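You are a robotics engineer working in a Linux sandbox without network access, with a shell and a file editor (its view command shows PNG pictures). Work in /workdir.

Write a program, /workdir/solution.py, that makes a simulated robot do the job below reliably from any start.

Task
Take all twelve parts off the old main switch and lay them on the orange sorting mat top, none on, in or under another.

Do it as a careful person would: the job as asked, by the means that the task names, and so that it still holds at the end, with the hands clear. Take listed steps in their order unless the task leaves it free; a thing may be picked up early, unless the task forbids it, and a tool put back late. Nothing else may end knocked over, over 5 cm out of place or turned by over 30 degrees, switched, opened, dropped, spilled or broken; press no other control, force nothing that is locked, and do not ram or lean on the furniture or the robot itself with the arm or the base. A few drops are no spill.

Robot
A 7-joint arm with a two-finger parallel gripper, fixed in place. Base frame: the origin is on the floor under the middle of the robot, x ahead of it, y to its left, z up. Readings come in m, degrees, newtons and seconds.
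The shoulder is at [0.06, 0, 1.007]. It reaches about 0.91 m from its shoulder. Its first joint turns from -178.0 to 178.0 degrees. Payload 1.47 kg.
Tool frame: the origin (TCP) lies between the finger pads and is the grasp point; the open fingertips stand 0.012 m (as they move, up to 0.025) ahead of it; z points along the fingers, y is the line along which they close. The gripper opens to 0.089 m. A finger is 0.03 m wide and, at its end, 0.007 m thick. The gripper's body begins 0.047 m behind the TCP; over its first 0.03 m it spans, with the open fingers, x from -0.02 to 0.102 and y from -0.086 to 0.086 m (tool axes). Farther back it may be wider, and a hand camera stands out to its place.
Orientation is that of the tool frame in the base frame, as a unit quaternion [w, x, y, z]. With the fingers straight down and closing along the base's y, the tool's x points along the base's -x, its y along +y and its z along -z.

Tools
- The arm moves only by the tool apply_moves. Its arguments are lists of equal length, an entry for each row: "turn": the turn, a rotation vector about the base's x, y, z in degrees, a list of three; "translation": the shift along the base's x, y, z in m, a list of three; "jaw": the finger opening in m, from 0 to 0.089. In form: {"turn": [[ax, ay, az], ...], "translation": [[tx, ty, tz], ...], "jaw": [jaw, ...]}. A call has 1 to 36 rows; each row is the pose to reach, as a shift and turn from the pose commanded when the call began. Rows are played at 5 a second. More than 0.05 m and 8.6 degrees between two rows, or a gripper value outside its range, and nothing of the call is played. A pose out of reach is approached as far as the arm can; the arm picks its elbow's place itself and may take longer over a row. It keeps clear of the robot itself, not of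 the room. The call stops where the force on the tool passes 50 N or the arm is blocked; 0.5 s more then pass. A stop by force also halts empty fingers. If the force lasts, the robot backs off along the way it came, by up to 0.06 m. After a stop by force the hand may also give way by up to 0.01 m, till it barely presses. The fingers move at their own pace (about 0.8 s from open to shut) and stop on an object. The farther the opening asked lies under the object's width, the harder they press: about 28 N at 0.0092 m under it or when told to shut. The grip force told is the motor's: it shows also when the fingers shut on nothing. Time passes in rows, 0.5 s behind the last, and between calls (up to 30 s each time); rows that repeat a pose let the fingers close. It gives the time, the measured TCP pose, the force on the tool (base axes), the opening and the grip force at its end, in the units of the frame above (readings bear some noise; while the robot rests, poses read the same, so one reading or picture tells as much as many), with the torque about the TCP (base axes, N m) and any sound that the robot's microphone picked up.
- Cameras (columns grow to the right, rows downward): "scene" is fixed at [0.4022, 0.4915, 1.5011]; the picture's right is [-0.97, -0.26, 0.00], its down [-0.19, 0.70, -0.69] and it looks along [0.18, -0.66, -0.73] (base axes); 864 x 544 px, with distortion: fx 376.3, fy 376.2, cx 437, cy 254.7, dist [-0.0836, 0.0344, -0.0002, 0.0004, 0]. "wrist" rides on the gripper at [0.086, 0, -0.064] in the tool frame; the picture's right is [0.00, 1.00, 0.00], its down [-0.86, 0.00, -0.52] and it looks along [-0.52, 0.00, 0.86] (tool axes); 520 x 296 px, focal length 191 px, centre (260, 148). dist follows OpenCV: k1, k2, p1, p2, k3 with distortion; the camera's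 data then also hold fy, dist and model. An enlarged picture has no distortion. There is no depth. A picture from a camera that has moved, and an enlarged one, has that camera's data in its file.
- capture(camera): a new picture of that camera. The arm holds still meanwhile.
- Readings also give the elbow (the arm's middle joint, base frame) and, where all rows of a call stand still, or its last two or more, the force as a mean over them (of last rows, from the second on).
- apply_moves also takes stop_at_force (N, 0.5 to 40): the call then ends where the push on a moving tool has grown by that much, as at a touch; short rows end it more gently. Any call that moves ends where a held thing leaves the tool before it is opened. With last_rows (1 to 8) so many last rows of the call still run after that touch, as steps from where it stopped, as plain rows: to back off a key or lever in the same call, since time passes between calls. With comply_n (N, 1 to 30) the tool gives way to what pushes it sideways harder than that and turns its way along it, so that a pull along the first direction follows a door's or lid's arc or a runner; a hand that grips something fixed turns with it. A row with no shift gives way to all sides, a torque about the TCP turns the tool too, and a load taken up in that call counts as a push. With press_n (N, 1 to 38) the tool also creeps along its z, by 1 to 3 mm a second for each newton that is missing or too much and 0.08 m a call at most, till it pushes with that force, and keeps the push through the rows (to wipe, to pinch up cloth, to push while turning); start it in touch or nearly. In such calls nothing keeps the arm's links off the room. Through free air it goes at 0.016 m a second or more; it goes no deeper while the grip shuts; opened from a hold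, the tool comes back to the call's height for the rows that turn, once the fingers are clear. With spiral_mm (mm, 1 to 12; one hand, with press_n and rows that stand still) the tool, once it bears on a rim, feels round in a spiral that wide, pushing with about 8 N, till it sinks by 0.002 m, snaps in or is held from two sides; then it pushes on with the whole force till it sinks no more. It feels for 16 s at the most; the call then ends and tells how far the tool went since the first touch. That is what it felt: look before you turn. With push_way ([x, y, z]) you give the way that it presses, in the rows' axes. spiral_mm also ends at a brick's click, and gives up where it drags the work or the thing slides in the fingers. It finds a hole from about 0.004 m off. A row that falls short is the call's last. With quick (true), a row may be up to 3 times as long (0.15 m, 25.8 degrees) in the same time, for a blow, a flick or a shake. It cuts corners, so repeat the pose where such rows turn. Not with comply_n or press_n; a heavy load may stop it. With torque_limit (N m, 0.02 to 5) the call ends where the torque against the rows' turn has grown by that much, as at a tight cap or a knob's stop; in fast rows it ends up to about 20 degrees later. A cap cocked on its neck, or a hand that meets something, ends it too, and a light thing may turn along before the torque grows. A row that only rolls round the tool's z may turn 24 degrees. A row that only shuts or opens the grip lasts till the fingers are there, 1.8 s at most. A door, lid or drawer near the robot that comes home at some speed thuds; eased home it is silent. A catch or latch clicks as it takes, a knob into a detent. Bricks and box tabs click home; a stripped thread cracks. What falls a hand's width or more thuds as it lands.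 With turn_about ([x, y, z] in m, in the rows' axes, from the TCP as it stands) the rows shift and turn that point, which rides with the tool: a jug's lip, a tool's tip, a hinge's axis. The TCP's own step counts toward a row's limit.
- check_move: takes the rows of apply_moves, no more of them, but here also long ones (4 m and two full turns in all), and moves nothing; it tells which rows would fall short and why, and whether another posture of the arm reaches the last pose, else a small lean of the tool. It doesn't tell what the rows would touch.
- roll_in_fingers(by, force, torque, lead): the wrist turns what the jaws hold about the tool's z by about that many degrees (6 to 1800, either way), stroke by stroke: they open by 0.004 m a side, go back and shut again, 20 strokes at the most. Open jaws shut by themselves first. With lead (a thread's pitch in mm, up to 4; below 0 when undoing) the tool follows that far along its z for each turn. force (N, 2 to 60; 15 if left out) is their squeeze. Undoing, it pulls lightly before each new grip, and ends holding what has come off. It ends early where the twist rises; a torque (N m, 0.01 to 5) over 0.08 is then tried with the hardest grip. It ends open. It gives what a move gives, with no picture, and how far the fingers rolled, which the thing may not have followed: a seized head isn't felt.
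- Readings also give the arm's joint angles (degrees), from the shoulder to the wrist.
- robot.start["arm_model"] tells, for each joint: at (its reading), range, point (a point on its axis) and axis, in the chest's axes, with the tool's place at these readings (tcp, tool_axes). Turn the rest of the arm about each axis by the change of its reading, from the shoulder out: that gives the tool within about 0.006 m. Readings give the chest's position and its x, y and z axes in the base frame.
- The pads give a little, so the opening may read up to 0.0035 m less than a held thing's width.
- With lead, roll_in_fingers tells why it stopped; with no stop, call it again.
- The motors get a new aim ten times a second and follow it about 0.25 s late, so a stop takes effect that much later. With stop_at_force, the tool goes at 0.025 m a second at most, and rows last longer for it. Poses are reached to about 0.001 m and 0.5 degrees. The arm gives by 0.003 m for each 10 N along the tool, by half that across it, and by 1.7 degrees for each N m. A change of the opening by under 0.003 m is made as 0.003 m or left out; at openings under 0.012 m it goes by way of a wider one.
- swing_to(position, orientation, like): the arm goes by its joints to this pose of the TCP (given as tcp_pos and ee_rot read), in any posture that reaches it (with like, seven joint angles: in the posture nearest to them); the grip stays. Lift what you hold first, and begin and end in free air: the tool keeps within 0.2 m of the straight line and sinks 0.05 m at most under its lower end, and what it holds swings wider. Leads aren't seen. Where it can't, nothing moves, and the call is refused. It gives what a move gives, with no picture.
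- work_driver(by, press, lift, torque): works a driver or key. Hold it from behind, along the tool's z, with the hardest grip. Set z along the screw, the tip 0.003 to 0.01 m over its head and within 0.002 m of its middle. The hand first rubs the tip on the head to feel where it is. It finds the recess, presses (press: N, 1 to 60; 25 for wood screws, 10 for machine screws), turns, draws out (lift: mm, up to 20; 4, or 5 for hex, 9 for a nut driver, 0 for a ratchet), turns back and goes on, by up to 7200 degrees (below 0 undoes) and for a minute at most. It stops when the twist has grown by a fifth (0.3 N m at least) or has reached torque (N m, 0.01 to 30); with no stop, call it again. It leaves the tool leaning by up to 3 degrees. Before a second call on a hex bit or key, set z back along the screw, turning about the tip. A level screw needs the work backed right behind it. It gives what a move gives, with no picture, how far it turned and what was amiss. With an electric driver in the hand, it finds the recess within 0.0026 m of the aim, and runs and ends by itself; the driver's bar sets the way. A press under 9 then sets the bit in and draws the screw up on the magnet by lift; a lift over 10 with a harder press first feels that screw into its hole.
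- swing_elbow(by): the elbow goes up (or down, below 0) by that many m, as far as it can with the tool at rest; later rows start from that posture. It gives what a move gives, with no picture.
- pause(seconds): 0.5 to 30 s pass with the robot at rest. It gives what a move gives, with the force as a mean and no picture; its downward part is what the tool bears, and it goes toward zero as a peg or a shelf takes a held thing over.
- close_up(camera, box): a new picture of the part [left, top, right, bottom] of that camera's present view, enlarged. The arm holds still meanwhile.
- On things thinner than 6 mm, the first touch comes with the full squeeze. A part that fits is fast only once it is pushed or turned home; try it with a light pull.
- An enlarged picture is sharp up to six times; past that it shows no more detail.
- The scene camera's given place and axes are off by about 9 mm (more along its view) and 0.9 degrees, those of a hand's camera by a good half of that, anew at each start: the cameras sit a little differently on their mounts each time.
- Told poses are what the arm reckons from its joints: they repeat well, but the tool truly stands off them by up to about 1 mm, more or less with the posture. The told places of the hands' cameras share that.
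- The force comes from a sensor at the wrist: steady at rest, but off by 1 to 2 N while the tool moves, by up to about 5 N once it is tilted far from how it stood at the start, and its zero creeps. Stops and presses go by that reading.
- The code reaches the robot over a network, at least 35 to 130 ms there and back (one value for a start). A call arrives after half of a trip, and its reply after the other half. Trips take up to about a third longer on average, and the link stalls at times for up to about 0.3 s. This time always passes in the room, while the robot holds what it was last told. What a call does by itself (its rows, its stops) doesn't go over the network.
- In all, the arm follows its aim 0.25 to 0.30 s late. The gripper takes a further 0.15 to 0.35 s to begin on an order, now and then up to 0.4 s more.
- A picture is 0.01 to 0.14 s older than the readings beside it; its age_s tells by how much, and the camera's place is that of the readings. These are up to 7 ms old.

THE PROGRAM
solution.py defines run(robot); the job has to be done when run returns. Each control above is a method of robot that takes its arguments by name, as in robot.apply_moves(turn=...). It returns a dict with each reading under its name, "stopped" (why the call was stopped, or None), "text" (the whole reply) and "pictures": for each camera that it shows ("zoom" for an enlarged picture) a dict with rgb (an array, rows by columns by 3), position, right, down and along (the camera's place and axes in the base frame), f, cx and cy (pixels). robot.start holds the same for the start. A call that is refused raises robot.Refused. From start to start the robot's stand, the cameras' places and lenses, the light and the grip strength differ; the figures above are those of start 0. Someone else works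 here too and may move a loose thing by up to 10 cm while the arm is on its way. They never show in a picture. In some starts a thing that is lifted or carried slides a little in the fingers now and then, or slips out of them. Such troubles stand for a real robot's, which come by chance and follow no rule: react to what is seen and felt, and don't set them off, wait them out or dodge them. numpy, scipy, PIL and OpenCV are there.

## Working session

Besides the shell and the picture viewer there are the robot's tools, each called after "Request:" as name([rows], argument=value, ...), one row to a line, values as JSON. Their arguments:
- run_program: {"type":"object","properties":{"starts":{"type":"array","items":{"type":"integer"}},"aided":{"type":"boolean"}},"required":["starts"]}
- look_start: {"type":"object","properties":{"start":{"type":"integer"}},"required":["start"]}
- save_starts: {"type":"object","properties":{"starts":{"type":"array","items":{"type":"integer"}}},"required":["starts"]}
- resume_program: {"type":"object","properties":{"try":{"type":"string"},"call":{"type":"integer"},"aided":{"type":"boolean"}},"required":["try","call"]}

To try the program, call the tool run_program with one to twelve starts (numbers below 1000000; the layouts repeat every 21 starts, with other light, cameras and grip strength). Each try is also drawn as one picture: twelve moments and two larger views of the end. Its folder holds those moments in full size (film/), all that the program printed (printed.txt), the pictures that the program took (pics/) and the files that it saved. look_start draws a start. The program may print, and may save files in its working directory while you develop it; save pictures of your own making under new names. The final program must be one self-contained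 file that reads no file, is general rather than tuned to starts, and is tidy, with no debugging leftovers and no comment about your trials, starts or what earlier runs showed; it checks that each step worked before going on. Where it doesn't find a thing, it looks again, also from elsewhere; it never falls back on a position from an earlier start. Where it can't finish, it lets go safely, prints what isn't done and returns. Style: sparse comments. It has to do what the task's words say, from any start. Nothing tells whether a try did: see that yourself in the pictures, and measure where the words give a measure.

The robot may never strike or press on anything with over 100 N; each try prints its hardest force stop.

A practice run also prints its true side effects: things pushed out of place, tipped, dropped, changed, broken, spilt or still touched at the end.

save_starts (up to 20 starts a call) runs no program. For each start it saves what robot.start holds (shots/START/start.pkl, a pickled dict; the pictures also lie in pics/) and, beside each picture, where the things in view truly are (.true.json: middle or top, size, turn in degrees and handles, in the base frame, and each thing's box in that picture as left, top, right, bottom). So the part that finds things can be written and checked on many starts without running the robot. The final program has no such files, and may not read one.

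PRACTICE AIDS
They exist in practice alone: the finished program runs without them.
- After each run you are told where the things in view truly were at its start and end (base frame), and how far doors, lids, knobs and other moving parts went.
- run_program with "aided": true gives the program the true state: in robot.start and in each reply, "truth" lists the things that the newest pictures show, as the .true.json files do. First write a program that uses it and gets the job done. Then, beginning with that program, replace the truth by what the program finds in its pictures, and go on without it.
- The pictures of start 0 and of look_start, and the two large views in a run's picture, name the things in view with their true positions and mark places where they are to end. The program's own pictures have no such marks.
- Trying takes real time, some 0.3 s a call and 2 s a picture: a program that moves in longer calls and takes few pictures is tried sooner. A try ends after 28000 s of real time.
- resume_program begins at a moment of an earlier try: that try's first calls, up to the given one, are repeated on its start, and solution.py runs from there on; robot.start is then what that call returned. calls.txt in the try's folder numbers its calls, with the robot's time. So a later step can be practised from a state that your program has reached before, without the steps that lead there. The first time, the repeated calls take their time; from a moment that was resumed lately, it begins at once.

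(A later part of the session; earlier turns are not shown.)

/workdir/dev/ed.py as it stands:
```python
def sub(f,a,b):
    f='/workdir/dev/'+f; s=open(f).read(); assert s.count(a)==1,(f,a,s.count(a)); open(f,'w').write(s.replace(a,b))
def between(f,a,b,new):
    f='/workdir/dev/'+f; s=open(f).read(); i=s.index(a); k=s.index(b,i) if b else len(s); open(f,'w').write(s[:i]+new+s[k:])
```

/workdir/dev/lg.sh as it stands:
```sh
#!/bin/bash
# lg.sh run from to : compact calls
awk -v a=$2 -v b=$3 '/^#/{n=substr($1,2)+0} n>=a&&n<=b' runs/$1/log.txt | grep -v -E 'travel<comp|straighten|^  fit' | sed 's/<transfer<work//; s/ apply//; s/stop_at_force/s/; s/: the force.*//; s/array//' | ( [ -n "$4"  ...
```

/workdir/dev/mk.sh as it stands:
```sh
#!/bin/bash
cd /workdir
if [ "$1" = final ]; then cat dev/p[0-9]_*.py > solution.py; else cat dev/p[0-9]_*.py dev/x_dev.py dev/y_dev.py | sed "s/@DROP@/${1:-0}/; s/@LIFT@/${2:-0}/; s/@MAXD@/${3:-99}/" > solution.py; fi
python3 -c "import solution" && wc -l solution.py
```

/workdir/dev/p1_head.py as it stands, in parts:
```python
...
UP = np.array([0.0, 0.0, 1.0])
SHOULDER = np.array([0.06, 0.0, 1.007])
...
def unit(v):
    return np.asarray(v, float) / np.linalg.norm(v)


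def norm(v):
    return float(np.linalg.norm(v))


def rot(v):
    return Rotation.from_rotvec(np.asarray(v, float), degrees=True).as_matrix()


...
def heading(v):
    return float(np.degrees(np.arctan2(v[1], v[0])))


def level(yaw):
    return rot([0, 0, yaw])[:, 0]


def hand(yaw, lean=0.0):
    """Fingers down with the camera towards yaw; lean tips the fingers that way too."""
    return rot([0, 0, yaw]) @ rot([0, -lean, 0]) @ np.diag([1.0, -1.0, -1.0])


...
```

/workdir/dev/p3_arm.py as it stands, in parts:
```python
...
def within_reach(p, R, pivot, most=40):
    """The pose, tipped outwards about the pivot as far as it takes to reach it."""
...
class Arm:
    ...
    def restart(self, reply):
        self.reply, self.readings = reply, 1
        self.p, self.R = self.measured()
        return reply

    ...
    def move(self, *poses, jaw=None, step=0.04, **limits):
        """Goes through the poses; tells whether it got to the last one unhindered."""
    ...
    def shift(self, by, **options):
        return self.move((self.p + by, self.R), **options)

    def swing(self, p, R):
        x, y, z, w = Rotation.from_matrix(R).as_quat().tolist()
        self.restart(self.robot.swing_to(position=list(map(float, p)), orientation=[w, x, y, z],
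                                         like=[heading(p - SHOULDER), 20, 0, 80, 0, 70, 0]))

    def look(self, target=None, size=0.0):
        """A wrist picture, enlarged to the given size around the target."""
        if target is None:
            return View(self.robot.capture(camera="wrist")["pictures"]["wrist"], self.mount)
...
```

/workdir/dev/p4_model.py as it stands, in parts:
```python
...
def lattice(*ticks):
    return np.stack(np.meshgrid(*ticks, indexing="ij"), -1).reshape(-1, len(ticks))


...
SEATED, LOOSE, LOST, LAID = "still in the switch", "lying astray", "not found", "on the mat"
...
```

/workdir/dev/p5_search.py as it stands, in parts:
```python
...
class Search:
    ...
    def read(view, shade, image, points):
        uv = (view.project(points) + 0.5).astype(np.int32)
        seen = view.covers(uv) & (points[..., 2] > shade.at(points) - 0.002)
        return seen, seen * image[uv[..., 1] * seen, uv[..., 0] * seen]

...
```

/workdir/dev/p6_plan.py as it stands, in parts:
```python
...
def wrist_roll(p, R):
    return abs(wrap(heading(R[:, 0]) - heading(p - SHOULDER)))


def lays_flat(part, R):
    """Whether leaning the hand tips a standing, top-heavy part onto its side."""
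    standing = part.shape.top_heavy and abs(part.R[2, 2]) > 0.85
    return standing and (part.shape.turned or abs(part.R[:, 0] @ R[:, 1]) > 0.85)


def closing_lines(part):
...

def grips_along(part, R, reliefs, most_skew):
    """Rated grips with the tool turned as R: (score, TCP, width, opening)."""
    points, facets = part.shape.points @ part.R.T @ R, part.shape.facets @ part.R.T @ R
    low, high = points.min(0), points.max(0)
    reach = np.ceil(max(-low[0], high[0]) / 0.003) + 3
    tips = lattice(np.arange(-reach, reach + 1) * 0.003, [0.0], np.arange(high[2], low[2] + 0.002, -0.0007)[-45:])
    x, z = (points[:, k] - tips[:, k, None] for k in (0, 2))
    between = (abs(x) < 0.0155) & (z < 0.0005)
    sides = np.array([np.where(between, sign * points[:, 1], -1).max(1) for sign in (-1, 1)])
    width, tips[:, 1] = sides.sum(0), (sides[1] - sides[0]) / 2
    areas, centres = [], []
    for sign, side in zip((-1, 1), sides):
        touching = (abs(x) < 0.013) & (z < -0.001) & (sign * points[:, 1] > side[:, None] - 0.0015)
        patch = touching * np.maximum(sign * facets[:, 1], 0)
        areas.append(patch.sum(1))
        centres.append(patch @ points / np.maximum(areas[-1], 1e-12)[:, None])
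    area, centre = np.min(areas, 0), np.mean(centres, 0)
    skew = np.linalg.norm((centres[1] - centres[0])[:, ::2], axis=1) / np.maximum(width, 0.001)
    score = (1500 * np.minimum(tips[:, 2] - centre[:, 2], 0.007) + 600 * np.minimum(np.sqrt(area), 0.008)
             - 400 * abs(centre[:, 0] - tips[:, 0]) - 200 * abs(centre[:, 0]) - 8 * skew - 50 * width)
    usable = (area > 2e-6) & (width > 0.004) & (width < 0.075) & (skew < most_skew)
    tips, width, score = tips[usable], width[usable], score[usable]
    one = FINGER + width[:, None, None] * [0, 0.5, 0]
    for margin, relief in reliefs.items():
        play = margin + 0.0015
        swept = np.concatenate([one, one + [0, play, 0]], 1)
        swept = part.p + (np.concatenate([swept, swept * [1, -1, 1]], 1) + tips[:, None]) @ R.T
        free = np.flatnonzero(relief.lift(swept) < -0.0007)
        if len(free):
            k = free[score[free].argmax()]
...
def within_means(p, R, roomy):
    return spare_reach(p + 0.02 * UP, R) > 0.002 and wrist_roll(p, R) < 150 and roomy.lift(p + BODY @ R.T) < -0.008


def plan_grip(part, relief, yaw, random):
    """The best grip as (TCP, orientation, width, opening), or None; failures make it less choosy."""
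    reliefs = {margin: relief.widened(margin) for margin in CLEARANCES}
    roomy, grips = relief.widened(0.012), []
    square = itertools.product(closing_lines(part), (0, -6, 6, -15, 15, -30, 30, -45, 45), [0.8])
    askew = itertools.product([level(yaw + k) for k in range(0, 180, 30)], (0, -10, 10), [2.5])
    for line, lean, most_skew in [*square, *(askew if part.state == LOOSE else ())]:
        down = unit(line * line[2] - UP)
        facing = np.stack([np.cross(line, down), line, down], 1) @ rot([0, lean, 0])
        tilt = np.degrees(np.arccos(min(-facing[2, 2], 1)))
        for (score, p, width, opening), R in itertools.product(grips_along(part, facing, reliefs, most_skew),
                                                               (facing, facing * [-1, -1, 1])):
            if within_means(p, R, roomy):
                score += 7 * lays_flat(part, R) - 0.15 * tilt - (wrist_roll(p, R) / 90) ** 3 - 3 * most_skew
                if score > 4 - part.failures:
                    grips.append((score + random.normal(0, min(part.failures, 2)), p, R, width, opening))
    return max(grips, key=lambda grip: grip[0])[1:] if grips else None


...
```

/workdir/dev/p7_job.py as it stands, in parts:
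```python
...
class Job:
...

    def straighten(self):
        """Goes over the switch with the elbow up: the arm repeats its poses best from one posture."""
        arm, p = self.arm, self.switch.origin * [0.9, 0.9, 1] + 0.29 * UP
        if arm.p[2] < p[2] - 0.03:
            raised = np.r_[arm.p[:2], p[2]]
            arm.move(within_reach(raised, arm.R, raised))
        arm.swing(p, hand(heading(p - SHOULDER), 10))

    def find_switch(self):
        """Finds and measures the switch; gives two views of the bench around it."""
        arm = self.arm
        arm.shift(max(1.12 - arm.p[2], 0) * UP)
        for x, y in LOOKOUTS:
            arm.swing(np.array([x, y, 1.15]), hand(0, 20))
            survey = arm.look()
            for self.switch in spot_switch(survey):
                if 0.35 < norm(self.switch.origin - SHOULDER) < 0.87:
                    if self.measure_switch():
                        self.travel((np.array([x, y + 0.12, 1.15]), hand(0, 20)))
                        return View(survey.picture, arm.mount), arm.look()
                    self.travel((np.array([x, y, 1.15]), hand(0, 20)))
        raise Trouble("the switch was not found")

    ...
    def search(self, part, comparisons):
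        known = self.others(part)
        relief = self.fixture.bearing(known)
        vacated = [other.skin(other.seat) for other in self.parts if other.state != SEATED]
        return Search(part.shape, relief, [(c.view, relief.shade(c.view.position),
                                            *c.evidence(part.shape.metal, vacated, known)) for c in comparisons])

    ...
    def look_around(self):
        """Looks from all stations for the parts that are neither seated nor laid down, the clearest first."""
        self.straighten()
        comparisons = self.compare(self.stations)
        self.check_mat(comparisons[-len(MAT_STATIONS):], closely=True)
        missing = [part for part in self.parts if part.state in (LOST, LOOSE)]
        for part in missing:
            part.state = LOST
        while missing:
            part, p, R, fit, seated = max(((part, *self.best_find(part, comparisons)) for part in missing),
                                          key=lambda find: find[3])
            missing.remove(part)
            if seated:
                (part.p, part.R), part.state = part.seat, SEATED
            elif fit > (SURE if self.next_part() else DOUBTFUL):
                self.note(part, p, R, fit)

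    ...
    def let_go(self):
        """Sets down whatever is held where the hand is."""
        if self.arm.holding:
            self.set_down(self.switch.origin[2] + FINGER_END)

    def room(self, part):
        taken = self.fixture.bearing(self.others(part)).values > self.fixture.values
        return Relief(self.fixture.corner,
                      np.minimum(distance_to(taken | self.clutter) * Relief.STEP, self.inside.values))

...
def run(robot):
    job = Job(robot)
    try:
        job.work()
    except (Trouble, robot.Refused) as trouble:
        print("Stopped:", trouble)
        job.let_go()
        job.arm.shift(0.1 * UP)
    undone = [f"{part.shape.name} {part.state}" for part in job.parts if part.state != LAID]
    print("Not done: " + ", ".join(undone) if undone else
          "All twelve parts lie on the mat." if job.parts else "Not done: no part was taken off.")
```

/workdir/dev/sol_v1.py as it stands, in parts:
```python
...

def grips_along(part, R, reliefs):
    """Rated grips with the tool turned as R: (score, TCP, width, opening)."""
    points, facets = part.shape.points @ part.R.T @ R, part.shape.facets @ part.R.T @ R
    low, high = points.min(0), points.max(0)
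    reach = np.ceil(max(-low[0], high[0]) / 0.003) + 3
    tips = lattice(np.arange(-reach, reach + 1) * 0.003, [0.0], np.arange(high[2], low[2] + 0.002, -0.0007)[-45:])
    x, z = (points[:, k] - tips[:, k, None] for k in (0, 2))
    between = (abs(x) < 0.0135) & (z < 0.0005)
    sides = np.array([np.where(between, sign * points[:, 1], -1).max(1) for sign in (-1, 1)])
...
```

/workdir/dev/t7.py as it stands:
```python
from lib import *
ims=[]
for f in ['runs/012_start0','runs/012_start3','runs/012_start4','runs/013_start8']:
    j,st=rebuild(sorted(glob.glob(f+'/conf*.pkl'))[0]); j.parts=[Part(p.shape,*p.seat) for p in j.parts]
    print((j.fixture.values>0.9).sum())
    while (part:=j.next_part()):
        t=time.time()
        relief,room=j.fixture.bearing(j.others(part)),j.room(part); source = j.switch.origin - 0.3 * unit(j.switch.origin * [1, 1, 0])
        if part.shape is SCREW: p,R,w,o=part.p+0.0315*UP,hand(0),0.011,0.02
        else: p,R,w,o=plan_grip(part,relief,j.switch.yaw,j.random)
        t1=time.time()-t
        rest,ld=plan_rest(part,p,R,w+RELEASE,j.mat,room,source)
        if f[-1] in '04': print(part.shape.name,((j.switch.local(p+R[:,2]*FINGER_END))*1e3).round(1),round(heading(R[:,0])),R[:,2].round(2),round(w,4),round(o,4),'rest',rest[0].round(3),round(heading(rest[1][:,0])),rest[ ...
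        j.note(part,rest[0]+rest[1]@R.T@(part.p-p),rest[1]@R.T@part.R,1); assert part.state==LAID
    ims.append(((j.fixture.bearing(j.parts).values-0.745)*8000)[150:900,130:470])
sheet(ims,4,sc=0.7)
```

```bash
cd /workdir && cat >> dev/y_dev.py <<'E'
_plan_grip, _forced = plan_grip, [int('@DRAG@')]
def plan_grip(part, *a):
    if part.state == LOOSE and _forced[0] > 0:
        _forced[0] -= 1; part.failures = max(part.failures, 3); print('FORCED drag'); return None
    g = _plan_grip(part, *a)
    if part.state == LOOSE or g is None: print('GRIP', g and 'w%.0f o%.0f lean%.0f' % (g[2] * 1e3, g[3] * 1e3, np.degrees(np.arccos(min(1, -g[1][2, 2])))))
    return g
E
python3 - <<'E'
import sys; sys.path.insert(0,'/workdir/dev')
from ed import *
sub('mk.sh','s/@MAXD@/${3:-99}/','s/@MAXD@/${3:-99}/; s/@DRAG@/${4:-0}/')
E
cat > dev/sum.py <<'E'
import sys,glob,re
for d in sorted(glob.glob('/workdir/runs/%s_start*'%sys.argv[1])):
    L=open(d+'/log.txt').read().split('\n'); fits=[float(m.group(1)) for l in L if (m:=re.search(r'on the mat.*fit ([\d.]+)',l))]
    errs=[max(abs(float(x)) for x in m.group(1).split(',')) for l in L if (m:=re.search(r'on the mat.*array\(\[(.*?)\]',l))]
    J=[abs(int(m.group(1).split(',')[2])) for l in L if (m:=re.search(r' J \[(.*?)\]',l))]
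    F=[sum(float(x)**2 for x in m.group(1).split(','))**.5 for l in L if (m:=re.search(r' F \[(.*?)\]',l))]
    print('==',d[14:],L[-2][:80],'| minfit',sorted(fits)[:2],'maxerr',max(errs,default=0),'J3',max(J),'F %.0f'%max(F))
    blocks=[];last={}
    for l in L:
        if l.startswith('PART'):
            w=l.split(); blocks.append(['%s %s %s f%s'%(w[1],w[2][:3],'seat' if 'switch' in l else 'astray '+last.get(w[1],''),w[-1])])
        elif l.startswith('NOTE'):
            m=re.search(r'NOTE (\d+).*?\[(.*?)\] fit ([\d.]+) tilt (\d+)(?:.*array\(\[(.*?)\]\), (\d+))?',l)
            last[m.group(1)]='z%.0f fit%s t%s/%s e%s'%(float(m.group(2).split()[2])*1e3-750,m.group(3),m.group(4),m.group(6),m.group(5) and '%.0f'%max(abs(float(x)) for x in m.group(5).split(',')))
        elif blocks and l and not re.match(r'#|  fit|LOOK|All tw',l): blocks[-1].append(re.sub(r'the (screw|strap|bridge|terminal) ?| from the fingers|at row ','',l)[:70])
    for b in blocks:
        if len(b)>1 or 'seat f0' not in b[0]: print('  '+' | '.join(b)[:260])
E
dev/mk.sh 0.3 0.08 5 2
```

```text
1317 solution.py
```

Request:
run_program(starts=[8,7,9], aided=true)

```text
start 8: the program ran to its end; ended at 1192 s after 423 calls; force stops 0; side effects: none; picture: runs/018_start8/film.png
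truly, at the start (base frame, m): orange sorting mat top top [0.565, -0.185, 0.754], turned -90.0 degrees; steel strap middle [0.58, 0.1, 0.81], turned -90.0 degrees; brass terminal middle [0.553, 0.13, 0.781], turned -90.0 degrees; brass terminal middle [0.553, 0.1, 0.781], turned -90.0 degrees; brass terminal middle [0.553, 0.07, 0.781], turned -90.0 degrees; brass terminal middle [0.607, 0.13, 0.781], turned -90.0 degrees; brass terminal middle [0.607, 0.1, 0.781], turned -90.0 degrees; brass terminal middle [0.607, 0.07, 0.781], turned -90.0 degrees; copper bridge middle [0.58, 0.13, 0.788], turned -90.0 degrees; copper bridge middle [0.58, 0.1, 0.788], turned -90.0 degrees; copper bridge middle [0.58, 0.07, 0.788], turned -90.0 degrees; strap screw middle [0.58, 0.153, 0.808], turned -90.0 degrees; strap screw middle [0.58, 0.047, 0.808], turned -90.0 degrees; yellow cross screwdriver middle [0.583, 0.276, 0.862], turned -109.0 degrees
truly, at the end (base frame, m): orange sorting mat top top [0.565, -0.185, 0.754], turned -90.0 degrees; steel strap middle [0.593, -0.256, 0.758], turned -90.0 degrees; brass terminal middle [0.527, -0.25, 0.765], turned -90.0 degrees; brass terminal middle [0.472, -0.262, 0.765], turned -90.0 degrees; brass terminal middle [0.608, -0.044, 0.761], turned -89.0 degrees; brass terminal middle [0.646, -0.112, 0.762], turned -152.0 degrees; brass terminal middle [0.527, -0.202, 0.765], turned -90.0 degrees; brass terminal middle [0.657, -0.081, 0.765], turned -180.0 degrees; copper bridge middle [0.566, -0.115, 0.76], turned -67.0 degrees; copper bridge middle [0.646, -0.155, 0.76], turned -90.0 degrees; copper bridge middle [0.526, -0.308, 0.76], turned -90.0 degrees; strap screw middle [0.652, -0.251, 0.758], turned -9.0 degrees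; strap screw middle [0.651, -0.304, 0.758], turned -1.0 degrees

start 7: the program ran to its end; ended at 1458 s after 568 calls; force stops 0; side effects: none; picture: runs/018_start7/film.png
truly, at the start (base frame, m): orange sorting mat top top [0.715, -0.285, 0.754], turned -90.0 degrees; steel strap middle [0.73, 0.0, 0.81], turned -90.0 degrees; brass terminal middle [0.703, 0.03, 0.781], turned -90.0 degrees; brass terminal middle [0.703, 0.0, 0.781], turned -90.0 degrees; brass terminal middle [0.703, -0.03, 0.781], turned -90.0 degrees; brass terminal middle [0.757, 0.03, 0.781], turned -90.0 degrees; brass terminal middle [0.757, 0.0, 0.781], turned -90.0 degrees; brass terminal middle [0.757, -0.03, 0.781], turned -90.0 degrees; copper bridge middle [0.73, 0.03, 0.788], turned -90.0 degrees; copper bridge middle [0.73, 0.0, 0.788], turned -90.0 degrees; copper bridge middle [0.73, -0.03, 0.788], turned -90.0 degrees; strap screw middle [0.73, 0.053, 0.808], turned -90.0 degrees; strap screw middle [0.73, -0.053, 0.808], turned -90.0 degrees
truly, at the end (base frame, m): orange sorting mat top top [0.715, -0.285, 0.754], turned -90.0 degrees; steel strap middle [0.682, -0.355, 0.758], turned -90.0 degrees; brass terminal middle [0.635, -0.331, 0.765], turned -91.0 degrees; brass terminal middle [0.732, -0.161, 0.765], turned -93.0 degrees; brass terminal middle [0.629, -0.391, 0.765], turned -90.0 degrees; brass terminal middle [0.816, -0.205, 0.762], turned 90.0 degrees; brass terminal middle [0.742, -0.216, 0.765], turned -90.0 degrees; brass terminal middle [0.686, -0.144, 0.761], turned -87.0 degrees; copper bridge middle [0.767, -0.273, 0.76], turned -90.0 degrees; copper bridge middle [0.755, -0.341, 0.76], turned -89.0 degrees;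 copper bridge middle [0.668, -0.247, 0.772], turned -90.0 degrees; strap screw middle [0.729, -0.403, 0.758], turned 177.0 degrees; strap screw middle [0.802, -0.39, 0.758], turned -90.0 degrees

start 9: the program ran to its end; ended at 1326 s after 484 calls; force stops 0; side effects: none; picture: runs/018_start9/film.png
truly, at the start (base frame, m): orange sorting mat top top [0.615, -0.235, 0.754], turned -90.0 degrees; steel strap middle [0.63, 0.05, 0.81], turned -90.0 degrees; brass terminal middle [0.603, 0.08, 0.781], turned -90.0 degrees; brass terminal middle [0.603, 0.05, 0.781], turned -90.0 degrees; brass terminal middle [0.603, 0.02, 0.781], turned -90.0 degrees; brass terminal middle [0.657, 0.08, 0.781], turned -90.0 degrees; brass terminal middle [0.657, 0.05, 0.781], turned -90.0 degrees; brass terminal middle [0.657, 0.02, 0.781], turned -90.0 degrees; copper bridge middle [0.63, 0.08, 0.788], turned -90.0 degrees; copper bridge middle [0.63, 0.05, 0.788], turned -90.0 degrees; copper bridge middle [0.63, 0.02, 0.788], turned -90.0 degrees; strap screw middle [0.63, 0.103, 0.808], turned -90.0 degrees; strap screw middle [0.63, -0.003, 0.808], turned -90.0 degrees; yellow cross screwdriver middle [0.633, 0.226, 0.862], turned -109.0 degrees
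truly, at the end (base frame, m): orange sorting mat top top [0.615, -0.235, 0.754], turned -90.0 degrees; steel strap middle [0.696, -0.252, 0.758], turned -90.0 degrees; brass terminal middle [0.575, -0.246, 0.765], turned -90.0 degrees; brass terminal middle [0.63, -0.245, 0.765], turned -90.0 degrees; brass terminal middle [0.631, -0.197, 0.761], turned 180.0 degrees; brass terminal middle [0.518, -0.23, 0.762], turned 178.0 degrees; brass terminal middle [0.613, -0.099, 0.761], turned 91.0 degrees; brass terminal middle [0.54, -0.304, 0.761], turned -90.0 degrees; copper bridge middle [0.692, -0.142, 0.76], turned -54.0 degrees; copper bridge middle [0.624, -0.308, 0.76], turned -90.0 degrees; copper bridge middle [0.553, -0.357, 0.76], turned -90.0 degrees; strap screw middle [0.652, -0.355, 0.758], turned 177.0 degrees; strap screw middle [0.702, -0.354, 0.758], turned 178.0 degrees
```

```bash
cd /workdir; python3 dev/sum.py 018
```

```text
== 018_start7 All twelve parts lie on the mat. | minfit [0.31, 0.32] maxerr 7.0 J3 38 F 5
  3 bri seat f0 | DROP 8 of 10 | slipped
  3 bri astray z54 fit0.39 t60/60 e1 f0.5 | FORCED drag
  8 ter seat f0 | slipped
  11 ter seat f0 | DROP 3 of 19 | slipped
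  11 ter astray z9 fit0.61 t89/90 e2 f0.5 | FORCED drag
  3 bri astray z55 fit0.40 t60/60 e1 f4 | GRIP w12 o17 lean0
  7 ter seat f0 | slipped
  7 ter astray z8 fit0.59 t89/90 e1 f0.5 | GRIP w16 o27 lean0 | the grip missed 
  7 ter astray z8 fit0.60 t89/90 e1 f1.5 | GRIP w16 o27 lean6 | DROP 2 of 7 | slipped
  11 ter astray z9 fit0.63 t89/90 e1 f4 | GRIP w14 o25 lean0 | DROP 0 of 10 | slipped
  11 ter astray z8 fit0.63 t90/90 e1 f4.5 | GRIP w14 o25 lean6
== 018_start8 All twelve parts lie on the mat. | minfit [0.35, 0.39] maxerr 8.0 J3 59 F 5
  5 bri seat f0 | DROP 6 of 15 | slipped
  5 bri astray z8 fit0.29 t77/77 e5 f0.5 | FORCED drag
  6 ter seat f0 | DROP 7 of 13 | slipped
  8 ter seat f0 | DROP 2 of 5 | slipped
  9 ter seat f0 | DROP 6 of 24 | slipped
  9 ter astray z6 fit0.54 t3/0 e5 f0.5 | FORCED drag
  11 ter seat f0 | DROP 14 of 23 | slipped
  9 ter astray z6 fit0.55 t1/0 e5 f4 | GRIP w16 o23 lean0
== 018_start9 All twelve parts lie on the mat. | minfit [0.4, 0.43] maxerr 4.0 J3 40 F 6
  5 bri seat f0 | slipped
  6 ter seat f0 | DROP 8 of 10 | slipped
  6 ter astray z34 fit0.50 t50/53 e1 f0.5 | FORCED drag | is out of the fingers' reach
  7 ter seat f0 | slipped
  7 ter astray z34 fit0.49 t51/53 e1 f0.5 | FORCED drag | is out of the fingers' reach
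  9 ter seat f0 | DROP 9 of 25 | slipped
  9 ter astray z34 fit0.51 t52/53 e1 f0.5 | GRIP w15 o26 lean0 | DROP 5 of 21 | slipped
  9 ter astray z34 fit0.61 t63/61 e1 f1.0 | GRIP w16 o23 lean0
  11 ter seat f0 | DROP 4 of 18 | slipped
  11 ter astray z7 fit0.69 t88/90 e2 f0.5 | GRIP w22 o33 lean0
  7 ter astray z40 fit0.62 t90/90 e1 f5 | GRIP w22 o33 lean0 | DROP 2 of 7 | slipped
  7 ter astray z38 fit0.57 t75/104 e2 f5.5 | GRIP w22 o33 lean16
```

```bash
cd /workdir && for r in 018_start7 018_start8; do dev/lg.sh $r 0 999 | grep -B2 -A6 'FORCED' | grep -v -E '^PART|FORCED|LOOK' | sed "s/('err'.*//; s/'push_way.*}/}/"; done;  dev/lg.sh 018_start7 0 999 | grep -B8 -A12 'grip missed'| grep -v 'NOTE 11' | sed "s/('err'//"
```

```text
NOTE 3 bridge lying astray [ 0.7517 -0.0301  0.8045] fit 0.39 tilt 60 
#122 travel<approach<drag<make_room<transfer<  t570 [0.7518, -0.0292, 0.8746] F [-0.1, -0.1, 0.0] w 0.0 21.6  
#123 feel_down<drag<make_room {'s': 2.5} t572 [0.7517, -0.0291, 0.8607] F [-0.4, 0.1, 1.1] w 0.0 21.8 stopped in row 7
#124 drag<make_room {'press_n': 3, } t575 [0.752, -0.0413, 0.8591] F [-0.9, -0.5, 2.3] w 0.0 22.2  
NOTE 3 bridge lying astray [ 0.7516 -0.0333  0.8053] fit 0.40 tilt 60 
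--
NOTE 3 bridge lying astray [ 0.7519 -0.0308  0.8045] fit 0.40 tilt 60 
#375 travel<approach<drag<make_room<transfer<  t1062 [0.6289, -0.0641, 0.8049] F [-0.2, 0.0, 0.0] w 0.0 21.8  
#376 feel_down<drag<make_room {'s': 2.5} t1064 [0.6291, -0.0642, 0.79] F [-0.3, 0.2, 0.5] w 0.0 22.4 stopped in row 7
#377 drag<make_room {'press_n': 3, } t1066 [0.6383, -0.0571, 0.7898] F [-1.8, -1.1, 4.2] w 0.0 21.0  
NOTE 11 terminal lying astray [ 0.6371 -0.0584  0.7588] fit 0.62 tilt 88 
NOTE 3 bridge lying astray [ 0.7518 -0.0308  0.8047] fit 0.40 tilt 60 
NOTE 5 bridge lying astray [ 0.6225 -0.0316  0.7582] fit 0.29 tilt 77 
#147 travel<approach<drag<make_room<transfer<  t641 [0.6224, -0.0304, 0.8058] F [0.0, 0.2, 0.1] w 0.0 21.3  
#148 feel_down<drag<make_room {'s': 2.5} t644 [0.622, -0.0307, 0.7885] F [-0.1, 0.4, 0.0] w 0.0 21.2  
#149 drag<make_room {'press_n': 3, } t646 [0.6098, -0.0313, 0.7803] F [-0.7, -0.2, 2.2] w 0.0 21.7  
NOTE 5 bridge on the mat [ 0.5659 -0.1148  0.7551] fit 0.35 tilt 90 
--
NOTE 9 terminal lying astray [ 0.5851 -0.0028  0.7564] fit 0.54 tilt 3 
#281 travel<approach<drag<make_room<transfer<  t892 [0.5849, -0.0014, 0.8052] F [0.0, 0.5, 0.6] w 0.0 23.0  
#282 feel_down<drag<make_room {'s': 2.5} t894 [0.5847, -0.0027, 0.7935] F [-0.6, 0.2, 0.8] w 0.0 22.5 stopped in row 6
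#283 drag<make_room {'press_n': 3, } t896 [0.5966, -0.0025, 0.7932] F [-0.8, 0.2, 2.7] w 0.0 21.4  
NOTE 9 terminal lying astray [ 0.5918 -0.0022  0.7565] fit 0.54 tilt 3 
NOTE 7 terminal lying astray [ 0.6946 -0.1084  0.7577] fit 0.59 tilt 89 , ([-1., -0.,  1.]), 90)
PART 7 terminal lying astray 0.5
GRIP w16 o27 lean0
#465 travel<approach<grip  t1255 [0.6944, -0.1088, 0.8016] F [0.2, 0.0, -0.1] w 0.0268 0.0  
#466 feel_down<grip {'s': 4} t1256 [0.6947, -0.1087, 0.7875] F [-0.3, -0.3, 0.1] w 0.0268 0.0  
#467 close_on<grip  t1258 [0.6948, -0.1088, 0.788] F [0.3, -0.4, 1.3] w 0.0 22.2  
#468 close_on<grip  t1260 [0.6947, -0.1088, 0.787] F [-0.1, -0.3, 0.1] w 0.0268 0.1  
the grip missed the terminal
LOOK 468
NOTE 7 terminal lying astray [ 0.6934 -0.1079  0.7582] fit 0.60 tilt 89 , ([-1.,  0.,  1.]), 90)
PART 7 terminal lying astray 1.5
GRIP w16 o27 lean6
#493 travel<approach<grip  t1318 [0.6935, -0.1045, 0.8043] F [-0.1, -0.3, -0.3] w 0.0276 0.1  
#494 feel_down<grip {'s': 4} t1321 [0.6928, -0.1047, 0.7863] F [-0.5, 0.2, 0.1] w 0.0276 0.1  
#495 close_on<grip  t1322 [0.6929, -0.1049, 0.7852] F [-0.1, -0.2, -0.2] w 0.016 26.5  
#496 carry {'s': 25} t1324 [0.6929, -0.1047, 0.8037] F [0.1, -0.4, -0.4] w 0.016 26.7  
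DROP at row 2 of 7
#497 carry  t1325 [0.6887, -0.1307, 0.8047] F [-0.1, 0.0, -0.3] w 0.016 26.8  
#498 carry  t1327 [0.6809, -0.1697, 0.7989] F [-0.4, -0.1, -0.2] w 0.022 0.1  
```

```bash
cd /workdir && python3 - <<'E'
import sys; sys.path.insert(0,'dev')
from ed import *
sub('p6_plan.py','def grips_along(part, R, reliefs, most_skew):','def grips_along(part, R, reliefs):')
sub('p6_plan.py','''    reach = np.ceil(max(-low[0], high[0]) / 0.003) + 3
    tips = lattice(np.arange(-reach, reach + 1) * 0.003, [0.0], np.arange(high[2], low[2] + 0.002, -0.0007)[-45:])
''','''    reach = max(-low[0], high[0]) + 0.009
    tips = lattice(np.linspace(-reach, reach, 31), [0.0], np.arange(high[2], low[2] + 0.002, -0.0007)[-45:])
''')
between('p6_plan.py','    score = (1500','    tips, width, score = tips[usable]','''    depth = tips[:, 2] - centre[:, 2]
    score = (np.interp(depth, [0.001, 0.003, 0.007], [-5, 4.5, 10.5]) + 600 * np.minimum(np.sqrt(area), 0.008)
             - 400 * abs(centre[:, 0] - tips[:, 0]) - 200 * abs(centre[:, 0]) - 8 * skew - 50 * width)
    usable = (area > 2e-6) & (width > 0.004) & (width < 0.075) & (score > -10)
''')
between('p6_plan.py','    square = itertools','    return max(grips','''    lines = np.array(closing_lines(part))
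    square = itertools.product(lines, (0, -6, 6, -15, 15, -30, 30, -45, 45))
    askew = itertools.product([level(yaw + k) for k in range(0, 180, 30)], (0, -10, 10))
    for line, lean in [*square, *(askew if part.state == LOOSE else ())]:
        down = unit(line * line[2] - UP)
        facing = np.stack([np.cross(line, down), line, down], 1) @ rot([0, lean, 0])
        tilt, slant = np.degrees(np.arccos(np.minimum([-facing[2, 2], abs(lines @ line).max()], 1)))
        for (score, p, width, opening), R in itertools.product(grips_along(part, facing, reliefs),
                                                               (facing, facing * [-1, -1, 1])):
            score += 7 * lays_flat(part, R) - 0.15 * (tilt + slant) - (wrist_roll(p, R) / 90) ** 3
            if score > 6 - part.failures and within_means(p, R, roomy):
                grips.append((score + random.normal(0, min(part.failures, 2)), p, R, width, opening))
''')
sub('p7_job.py','key=lambda find: find[3])','key=lambda find: find[3] + 0.05 * (norm(find[1] - find[0].p) < 0.005))')
sub('p3_arm.py','''        self.restart(self.robot.swing_to(position=list(map(float, p)), orientation=[w, x, y, z],
                                         like=[heading(p - SHOULDER), 20, 0, 80, 0, 70, 0]))
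''','''        try:
            self.restart(self.robot.swing_to(position=list(map(float, p)), orientation=[w, x, y, z],
                                             like=[heading(p - SHOULDER), 20, 0, 80, 0, 70, 0]))
        except self.robot.Refused:
            self.move((p, R))
''')
sub('p3_arm.py','''    def swing(self, p, R):
''','''    def swing(self, p, R):
        """Goes to a pose in free air with the elbow up."""
''')
sub('p7_job.py','''    def room(self, part):''','''    def stand_clear(self):
        if self.switch:
            self.let_go()
            self.rise(0.25)

    def room(self, part):''')
between('p7_job.py','    def straighten','    def find_switch','''    def rise(self, height):
        arm, p = self.arm, np.r_[self.arm.p[:2], self.switch.origin[2] + height]
        if arm.p[2] < p[2] - 0.03:
            arm.move(within_reach(p, arm.R, p))

    def straighten(self):
        """Goes over the switch in one and the same posture, from which the arm repeats its poses best."""
        p = self.switch.origin * [0.9, 0.9, 1] + 0.29 * UP
        self.rise(0.29)
        self.arm.swing(p, hand(heading(p - SHOULDER), 10))

''')
sub('p7_job.py','''        job.let_go()
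        job.arm.shift(0.1 * UP)
''','''    job.stand_clear()
''')
E
python3 dev/t7.py | cut -c1-66 | head -13; dev/mk.sh 0
```

```text
2461
screw [ -0. -53.  64.] 0 [ 0.  0. -1.] 0.011 0.02 rest [ 0.796 -0.
screw [ 0. 53. 64.] 0 [ 0.  0. -1.] 0.011 0.02 rest [ 0.754 -0.291
strap [ 0.  0. 56.] -90 [ 0.  0. -1.] 0.016 0.027 rest [ 0.718 -0.
bridge [ -0.  -30.   45.8] 90 [ 0.  0. -1.] 0.024 0.031 rest [ 0.7
bridge [ 0.   0.  45.8] -90 [ 0.  0. -1.] 0.024 0.035 rest [ 0.652
bridge [ 0.  30.  45.8] -90 [ 0.  0. -1.] 0.024 0.031 rest [ 0.778
terminal [-27.  -26.8  31.2] 90 [ 0.  0. -1.] 0.016 0.023 rest [ 0
terminal [ 27.  -26.8  31.2] 90 [ 0.  0. -1.] 0.016 0.023 rest [ 0
terminal [-27.    0.   31.2] -90 [ 0.  0. -1.] 0.016 0.027 rest [ 
terminal [27.  -0.  31.2] -90 [ 0.  0. -1.] 0.016 0.027 rest [ 0.6
terminal [-28.1  30.   31.2] 0 [ 0.  0. -1.] 0.014 0.025 rest [ 0.
terminal [29.3 30.  31.2] 0 [ 0.  0. -1.] 0.014 0.025 rest [ 0.726
1329 solution.py
```

Request:
run_program(starts=[30,32,34,35,36,37,38,39], aided=true)

```text
start 30: the program ran to its end; ended at 831 s after 226 calls; force stops 0; side effects: none; picture: runs/019_start30/film.png
truly, at the start (base frame, m): orange sorting mat top top [0.615, -0.235, 0.754], turned -90.0 degrees; steel strap middle [0.63, 0.05, 0.81], turned -90.0 degrees; brass terminal middle [0.603, 0.08, 0.781], turned -90.0 degrees; brass terminal middle [0.603, 0.05, 0.781], turned -90.0 degrees; brass terminal middle [0.603, 0.02, 0.781], turned -90.0 degrees; brass terminal middle [0.657, 0.08, 0.781], turned -90.0 degrees; brass terminal middle [0.657, 0.05, 0.781], turned -90.0 degrees; brass terminal middle [0.657, 0.02, 0.781], turned -90.0 degrees; copper bridge middle [0.63, 0.08, 0.788], turned -90.0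 degrees; copper bridge middle [0.63, 0.05, 0.788], turned -90.0 degrees; copper bridge middle [0.63, 0.02, 0.788], turned -90.0 degrees; strap screw middle [0.63, 0.103, 0.808], turned -90.0 degrees; yellow cross screwdriver middle [0.633, 0.226, 0.862], turned -109.0 degrees
truly, at the end (base frame, m): orange sorting mat top top [0.615, -0.235, 0.754], turned -90.0 degrees; steel strap middle [0.638, -0.306, 0.758], turned -90.0 degrees; brass terminal middle [0.631, -0.193, 0.765], turned -90.0 degrees; brass terminal middle [0.699, -0.15, 0.765], turned -90.0 degrees; brass terminal middle [0.656, -0.133, 0.765], turned -90.0 degrees; brass terminal middle [0.517, -0.289, 0.765], turned -90.0 degrees; brass terminal middle [0.572, -0.288, 0.765], turned -90.0 degrees; brass terminal middle [0.584, -0.175, 0.765], turned -90.0 degrees; copper bridge middle [0.698, -0.214, 0.76], turned -90.0 degrees; copper bridge middle [0.572, -0.352, 0.76], turned -90.0 degrees; copper bridge middle [0.571, -0.244, 0.76], turned -90.0 degrees; strap screw middle [0.697, -0.308, 0.758], turned -22.0 degrees; strap screw middle [0.703, -0.356, 0.758], turned 2.0 degrees

start 32: the program ran to its end; ended at 834 s after 223 calls; force stops 0; side effects: none; picture: runs/019_start32/film.png
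truly, at the start (base frame, m): orange sorting mat top top [0.715, -0.185, 0.754], turned -90.0 degrees; steel strap middle [0.73, 0.1, 0.81], turned -90.0 degrees; brass terminal middle [0.703, 0.13, 0.781], turned -90.0 degrees; brass terminal middle [0.703, 0.1, 0.781], turned -90.0 degrees; brass terminal middle [0.703, 0.07, 0.781], turned -90.0 degrees; brass terminal middle [0.757, 0.13, 0.781], turned -90.0 degrees; brass terminal middle [0.757, 0.1, 0.781], turned -90.0 degrees; brass terminal middle [0.757, 0.07, 0.781], turned -90.0 degrees; copper bridge middle [0.73, 0.13, 0.788], turned -90.0 degrees; copper bridge middle [0.73, 0.1, 0.788], turned -90.0 degrees; copper bridge middle [0.73, 0.07, 0.788], turned -90.0 degrees; strap screw middle [0.73, 0.153, 0.808], turned -90.0 degrees; strap screw middle [0.73, 0.047, 0.808], turned -90.0 degrees
truly, at the end (base frame, m): orange sorting mat top top [0.715, -0.185, 0.754], turned -90.0 degrees; steel strap middle [0.719, -0.255, 0.758], turned -90.0 degrees; brass terminal middle [0.719, -0.082, 0.765], turned -90.0 degrees; brass terminal middle [0.653, -0.196, 0.765], turned -90.0 degrees; brass terminal middle [0.653, -0.244, 0.765], turned -90.0 degrees; brass terminal middle [0.641, -0.136, 0.765], turned -90.0 degrees; brass terminal middle [0.695, -0.147, 0.765], turned -90.0 degrees; brass terminal middle [0.767, -0.099, 0.765], turned -90.0 degrees; copper bridge middle [0.779, -0.156, 0.76], turned -90.0 degrees; copper bridge middle [0.646, -0.301, 0.76], turned -90.0 degrees; copper bridge middle [0.807, -0.233, 0.76], turned 180.0 degrees; strap screw middle [0.808, -0.293, 0.758], turned -91.0 degrees; strap screw middle [0.759, -0.304, 0.758], turned 180.0 degrees

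start 34: the program ran to its end; ended at 806 s after 195 calls; force stops 0; side effects: none; picture: runs/019_start34/film.png
truly, at the start (base frame, m): orange sorting mat top top [0.665, -0.185, 0.754], turned -90.0 degrees; steel strap middle [0.68, 0.1, 0.81], turned -90.0 degrees; brass terminal middle [0.653, 0.13, 0.781], turned -90.0 degrees; brass terminal middle [0.653, 0.1, 0.781], turned -90.0 degrees; brass terminal middle [0.653, 0.07, 0.781], turned -90.0 degrees; brass terminal middle [0.707, 0.13, 0.781], turned -90.0 degrees; brass terminal middle [0.707, 0.1, 0.781], turned -90.0 degrees; brass terminal middle [0.707, 0.07, 0.781], turned -90.0 degrees; copper bridge middle [0.68, 0.13, 0.788], turned -90.0 degrees; copper bridge middle [0.68, 0.1, 0.788], turned -90.0 degrees; copper bridge middle [0.68, 0.07, 0.788], turned -90.0 degrees; strap screw middle [0.68, 0.153, 0.808], turned -90.0 degrees
truly, at the end (base frame, m): orange sorting mat top top [0.665, -0.185, 0.754], turned -90.0 degrees; steel strap middle [0.686, -0.255, 0.758], turned -90.0 degrees; brass terminal middle [0.572, -0.207, 0.765], turned -90.0 degrees; brass terminal middle [0.656, -0.154, 0.765], turned -90.0 degrees; brass terminal middle [0.62, -0.243, 0.765], turned -90.0 degrees; brass terminal middle [0.602, -0.141, 0.765], turned -90.0 degrees; brass terminal middle [0.656, -0.104, 0.765], turned -90.0 degrees; brass terminal middle [0.62, -0.201, 0.765], turned -90.0 degrees; copper bridge middle [0.74, -0.09, 0.76], turned -90.0 degrees; copper bridge middle [0.74, -0.161, 0.76], turned -89.0 degrees; copper bridge middle [0.602, -0.303, 0.76], turned -90.0 degrees; strap screw middle [0.746, -0.248, 0.758], turned 177.0 degrees; strap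 screw middle [0.745, -0.303, 0.758], turned 177.0 degrees

start 35: the program ran to its end; ended at 810 s after 213 calls; force stops 0; side effects: none; picture: runs/019_start35/film.png
truly, at the start (base frame, m): orange sorting mat top top [0.715, -0.335, 0.754], turned -90.0 degrees; steel strap middle [0.73, -0.05, 0.81], turned -90.0 degrees; brass terminal middle [0.703, -0.02, 0.781], turned -90.0 degrees; brass terminal middle [0.703, -0.05, 0.781], turned -90.0 degrees; brass terminal middle [0.703, -0.08, 0.781], turned -90.0 degrees; brass terminal middle [0.757, -0.02, 0.781], turned -90.0 degrees; brass terminal middle [0.757, -0.05, 0.781], turned -90.0 degrees; brass terminal middle [0.757, -0.08, 0.781], turned -90.0 degrees; copper bridge middle [0.73, -0.02, 0.788], turned -90.0 degrees; copper bridge middle [0.73, -0.05, 0.788], turned -90.0 degrees; copper bridge middle [0.73, -0.08, 0.788], turned -90.0 degrees; strap screw middle [0.73, 0.003, 0.808], turned -90.0 degrees; strap screw middle [0.73, -0.103, 0.808], turned -90.0 degrees
truly, at the end (base frame, m): orange sorting mat top top [0.715, -0.335, 0.754], turned -90.0 degrees; steel strap middle [0.651, -0.405, 0.758], turned -90.0 degrees; brass terminal middle [0.811, -0.249, 0.765], turned -90.0 degrees; brass terminal middle [0.676, -0.231, 0.765], turned -90.0 degrees; brass terminal middle [0.742, -0.225, 0.765], turned -90.0 degrees; brass terminal middle [0.775, -0.329, 0.765], turned -135.0 degrees; brass terminal middle [0.622, -0.243, 0.765], turned 0.0 degrees; brass terminal middle [0.64, -0.304, 0.765], turned -90.0 degrees; copper bridge middle [0.806, -0.393, 0.76], turned 0.0 degrees; copper bridge middle [0.73, -0.402, 0.76], turned -90.0 degrees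; copper bridge middle [0.725, -0.288, 0.76], turned -80.0 degrees; strap screw middle [0.701, -0.454, 0.758], turned 177.0 degrees; strap screw middle [0.767, -0.446, 0.758], turned -93.0 degrees

start 36: the program ran to its end; ended at 790 s after 195 calls; force stops 0; side effects: none; picture: runs/019_start36/film.png
truly, at the start (base frame, m): orange sorting mat top top [0.565, -0.285, 0.754], turned -90.0 degrees; steel strap middle [0.58, 0.0, 0.81], turned -90.0 degrees; brass terminal middle [0.553, 0.03, 0.781], turned -90.0 degrees; brass terminal middle [0.553, 0.0, 0.781], turned -90.0 degrees; brass terminal middle [0.553, -0.03, 0.781], turned -90.0 degrees; brass terminal middle [0.607, 0.03, 0.781], turned -90.0 degrees; brass terminal middle [0.607, 0.0, 0.781], turned -90.0 degrees; brass terminal middle [0.607, -0.03, 0.781], turned -90.0 degrees; copper bridge middle [0.58, 0.03, 0.788], turned -90.0 degrees; copper bridge middle [0.58, 0.0, 0.788], turned -90.0 degrees; copper bridge middle [0.58, -0.03, 0.788], turned -90.0 degrees; strap screw middle [0.58, 0.053, 0.808], turned -90.0 degrees; strap screw middle [0.58, -0.053, 0.808], turned -90.0 degrees; yellow cross screwdriver middle [0.583, 0.176, 0.862], turned -109.0 degrees
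truly, at the end (base frame, m): orange sorting mat top top [0.565, -0.285, 0.754], turned -90.0 degrees; steel strap middle [0.593, -0.356, 0.758], turned -90.0 degrees; brass terminal middle [0.538, -0.195, 0.765], turned -90.0 degrees; brass terminal middle [0.587, -0.206, 0.765], turned -90.0 degrees; brass terminal middle [0.647, -0.2, 0.765], turned -90.0 degrees; brass terminal middle [0.484, -0.219, 0.765], turned -90.0 degrees; brass terminal middle [0.497, -0.278, 0.765], turned -90.0 degrees; brass terminal middle [0.563, -0.255, 0.765], turned -90.0 degrees; copper bridge middle [0.527, -0.335, 0.76], turned -90.0 degrees; copper bridge middle [0.647, -0.257, 0.76], turned -90.0 degrees; copper bridge middle [0.527, -0.401, 0.76], turned -90.0 degrees; strap screw middle [0.652, -0.358, 0.758], turned -2.0 degrees; strap screw middle [0.646, -0.407, 0.758], turned 178.0 degrees

start 37: the program ran to its end; ended at 797 s after 195 calls; force stops 0; side effects: none; picture: runs/019_start37/film.png
truly, at the start (base frame, m): orange sorting mat top top [0.665, -0.285, 0.754], turned -90.0 degrees; steel strap middle [0.68, 0.0, 0.81], turned -90.0 degrees; brass terminal middle [0.653, 0.03, 0.781], turned -90.0 degrees; brass terminal middle [0.653, 0.0, 0.781], turned -90.0 degrees; brass terminal middle [0.653, -0.03, 0.781], turned -90.0 degrees; brass terminal middle [0.707, 0.03, 0.781], turned -90.0 degrees; brass terminal middle [0.707, 0.0, 0.781], turned -90.0 degrees; brass terminal middle [0.707, -0.03, 0.781], turned -90.0 degrees; copper bridge middle [0.68, 0.03, 0.788], turned -90.0 degrees; copper bridge middle [0.68, 0.0, 0.788], turned -90.0 degrees; copper bridge middle [0.68, -0.03, 0.788], turned -90.0 degrees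; strap screw middle [0.68, 0.053, 0.808], turned -90.0 degrees; strap screw middle [0.68, -0.053, 0.808], turned -90.0 degrees
truly, at the end (base frame, m): orange sorting mat top top [0.665, -0.285, 0.754], turned -90.0 degrees; steel strap middle [0.679, -0.356, 0.758], turned -90.0 degrees; brass terminal middle [0.619, -0.237, 0.765], turned -90.0 degrees; brass terminal middle [0.614, -0.296, 0.765], turned -90.0 degrees; brass terminal middle [0.614, -0.344, 0.765], turned -90.0 degrees; brass terminal middle [0.644, -0.177, 0.765], turned -90.0 degrees; brass terminal middle [0.698, -0.163, 0.765], turned -90.0 degrees; brass terminal middle [0.668, -0.253, 0.765], turned -90.0 degrees; copper bridge middle [0.746, -0.22, 0.76], turned -90.0 degrees; copper bridge middle [0.746, -0.288, 0.76], turned -90.0 degrees; copper bridge middle [0.614, -0.401, 0.76], turned -90.0 degrees; strap screw middle [0.75, -0.351, 0.758], turned 178.0 degrees; strap screw middle [0.732, -0.406, 0.758], turned 178.0 degrees

start 38: the program ran to its end; ended at 914 s after 255 calls; force stops 0; side effects: none; picture: runs/019_start38/film.png
truly, at the start (base frame, m): orange sorting mat top top [0.665, -0.235, 0.754], turned -90.0 degrees; steel strap middle [0.68, 0.05, 0.81], turned -90.0 degrees; brass terminal middle [0.653, 0.08, 0.781], turned -90.0 degrees; brass terminal middle [0.653, 0.05, 0.781], turned -90.0 degrees; brass terminal middle [0.653, 0.02, 0.781], turned -90.0 degrees; brass terminal middle [0.707, 0.08, 0.781], turned -90.0 degrees; brass terminal middle [0.707, 0.05, 0.781], turned -90.0 degrees; brass terminal middle [0.707, 0.02, 0.781], turned -90.0 degrees; copper bridge middle [0.68, 0.08, 0.788], turned -90.0 degrees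; copper bridge middle [0.68, 0.05, 0.788], turned -90.0 degrees; copper bridge middle [0.68, 0.02, 0.788], turned -90.0 degrees; strap screw middle [0.68, 0.103, 0.808], turned -90.0 degrees
truly, at the end (base frame, m): orange sorting mat top top [0.665, -0.235, 0.754], turned -90.0 degrees; steel strap middle [0.728, -0.258, 0.758], turned -90.0 degrees; brass terminal middle [0.561, -0.283, 0.761], turned 0.0 degrees; brass terminal middle [0.662, -0.161, 0.765], turned -90.0 degrees; brass terminal middle [0.568, -0.343, 0.765], turned -180.0 degrees; brass terminal middle [0.607, -0.156, 0.765], turned -90.0 degrees; brass terminal middle [0.596, -0.216, 0.765], turned -90.0 degrees; brass terminal middle [0.662, -0.209, 0.765], turned -90.0 degrees; copper bridge middle [0.746, -0.146, 0.76], turned -90.0 degrees; copper bridge middle [0.656, -0.266, 0.76], turned -89.0 degrees; copper bridge middle [0.629, -0.337, 0.76], turned 180.0 degrees; strap screw middle [0.751, -0.355, 0.758], turned -179.0 degrees; strap screw middle [0.689, -0.342, 0.758], turned 83.0 degrees

start 39: the program ran to its end; ended at 43 s after 31 calls; force stops 0; side effects: none; picture: runs/019_start39/film.png
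truly, at the start (base frame, m): orange sorting mat top top [0.715, -0.285, 0.754], turned -90.0 degrees; steel strap middle [0.73, 0.0, 0.81], turned -90.0 degrees; brass terminal middle [0.703, 0.03, 0.781], turned -90.0 degrees; brass terminal middle [0.703, 0.0, 0.781], turned -90.0 degrees; brass terminal middle [0.703, -0.03, 0.781], turned -90.0 degrees; brass terminal middle [0.757, 0.03, 0.781], turned -90.0 degrees; brass terminal middle [0.757, 0.0, 0.781], turned -90.0 degrees; brass terminal middle [0.757, -0.03, 0.781], turned -90.0 degrees; copper bridge middle [0.73, 0.03, 0.788], turned -90.0 degrees; copper bridge middle [0.73, 0.0, 0.788], turned -90.0 degrees; copper bridge middle [0.73, -0.03, 0.788], turned -90.0 degrees; strap screw middle [0.73, 0.053, 0.808], turned -90.0 degrees; strap screw middle [0.73, -0.053, 0.808], turned -90.0 degrees; yellow cross screwdriver middle [0.733, 0.176, 0.862], turned -109.0 degrees
truly, at the end (base frame, m): orange sorting mat top top [0.715, -0.285, 0.754], turned -90.0 degrees; steel strap middle [0.73, 0.0, 0.81], turned -90.0 degrees; brass terminal middle [0.703, 0.03, 0.781], turned -90.0 degrees; brass terminal middle [0.703, 0.0, 0.781], turned -90.0 degrees; brass terminal middle [0.703, -0.03, 0.781], turned -90.0 degrees; brass terminal middle [0.757, 0.03, 0.781], turned -90.0 degrees; brass terminal middle [0.757, 0.0, 0.781], turned -90.0 degrees; brass terminal middle [0.757, -0.03, 0.781], turned -90.0 degrees; copper bridge middle [0.73, 0.03, 0.788], turned -90.0 degrees; copper bridge middle [0.73, 0.0, 0.788], turned -90.0 degrees; copper bridge middle [0.73, -0.03, 0.788], turned -90.0 degrees; strap screw middle [0.73, 0.053, 0.808], turned -90.0 degrees; strap screw middle [0.73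, -0.053, 0.808], turned -90.0 degrees
```

```bash
cd /workdir; python3 dev/sum.py 019
```

```text
== 019_start30 All twelve parts lie on the mat. | minfit [0.41, 0.42] maxerr 3.0 J3 40 F 3
  3 bri seat f0 | slipped
== 019_start32 All twelve parts lie on the mat. | minfit [0.34, 0.37] maxerr 4.0 J3 38 F 4
  2 str seat f0 | slipped
  2 str astray z61 fit0.54 t1/0 e1 f0.5 | GRIP w17 o28 lean0
== 019_start34 All twelve parts lie on the mat. | minfit [0.41, 0.42] maxerr 4.0 J3 39 F 3
== 019_start35 All twelve parts lie on the mat. | minfit [0.34, 0.4] maxerr 2.0 J3 38 F 3
  3 bri seat f0 | slipped
== 019_start36 All twelve parts lie on the mat. | minfit [0.35, 0.36] maxerr 3.0 J3 56 F 3
== 019_start37 All twelve parts lie on the mat. | minfit [0.39, 0.39] maxerr 3.0 J3 40 F 4
== 019_start38 All twelve parts lie on the mat. | minfit [0.42, 0.46] maxerr 5.0 J3 58 F 3
  0 scr seat f0 | slipped
  0 scr astray z10 fit0.36 t63/60 e1 f0.5 | GRIP w11 o22 lean0
  10 ter seat f0 | slipped
  10 ter astray z34 fit0.60 t62/62 e1 f0.5 | GRIP w16 o27 lean0
== 019_start39 Not done: no part was taken off. | minfit [] maxerr 0 J3 58 F 0
```

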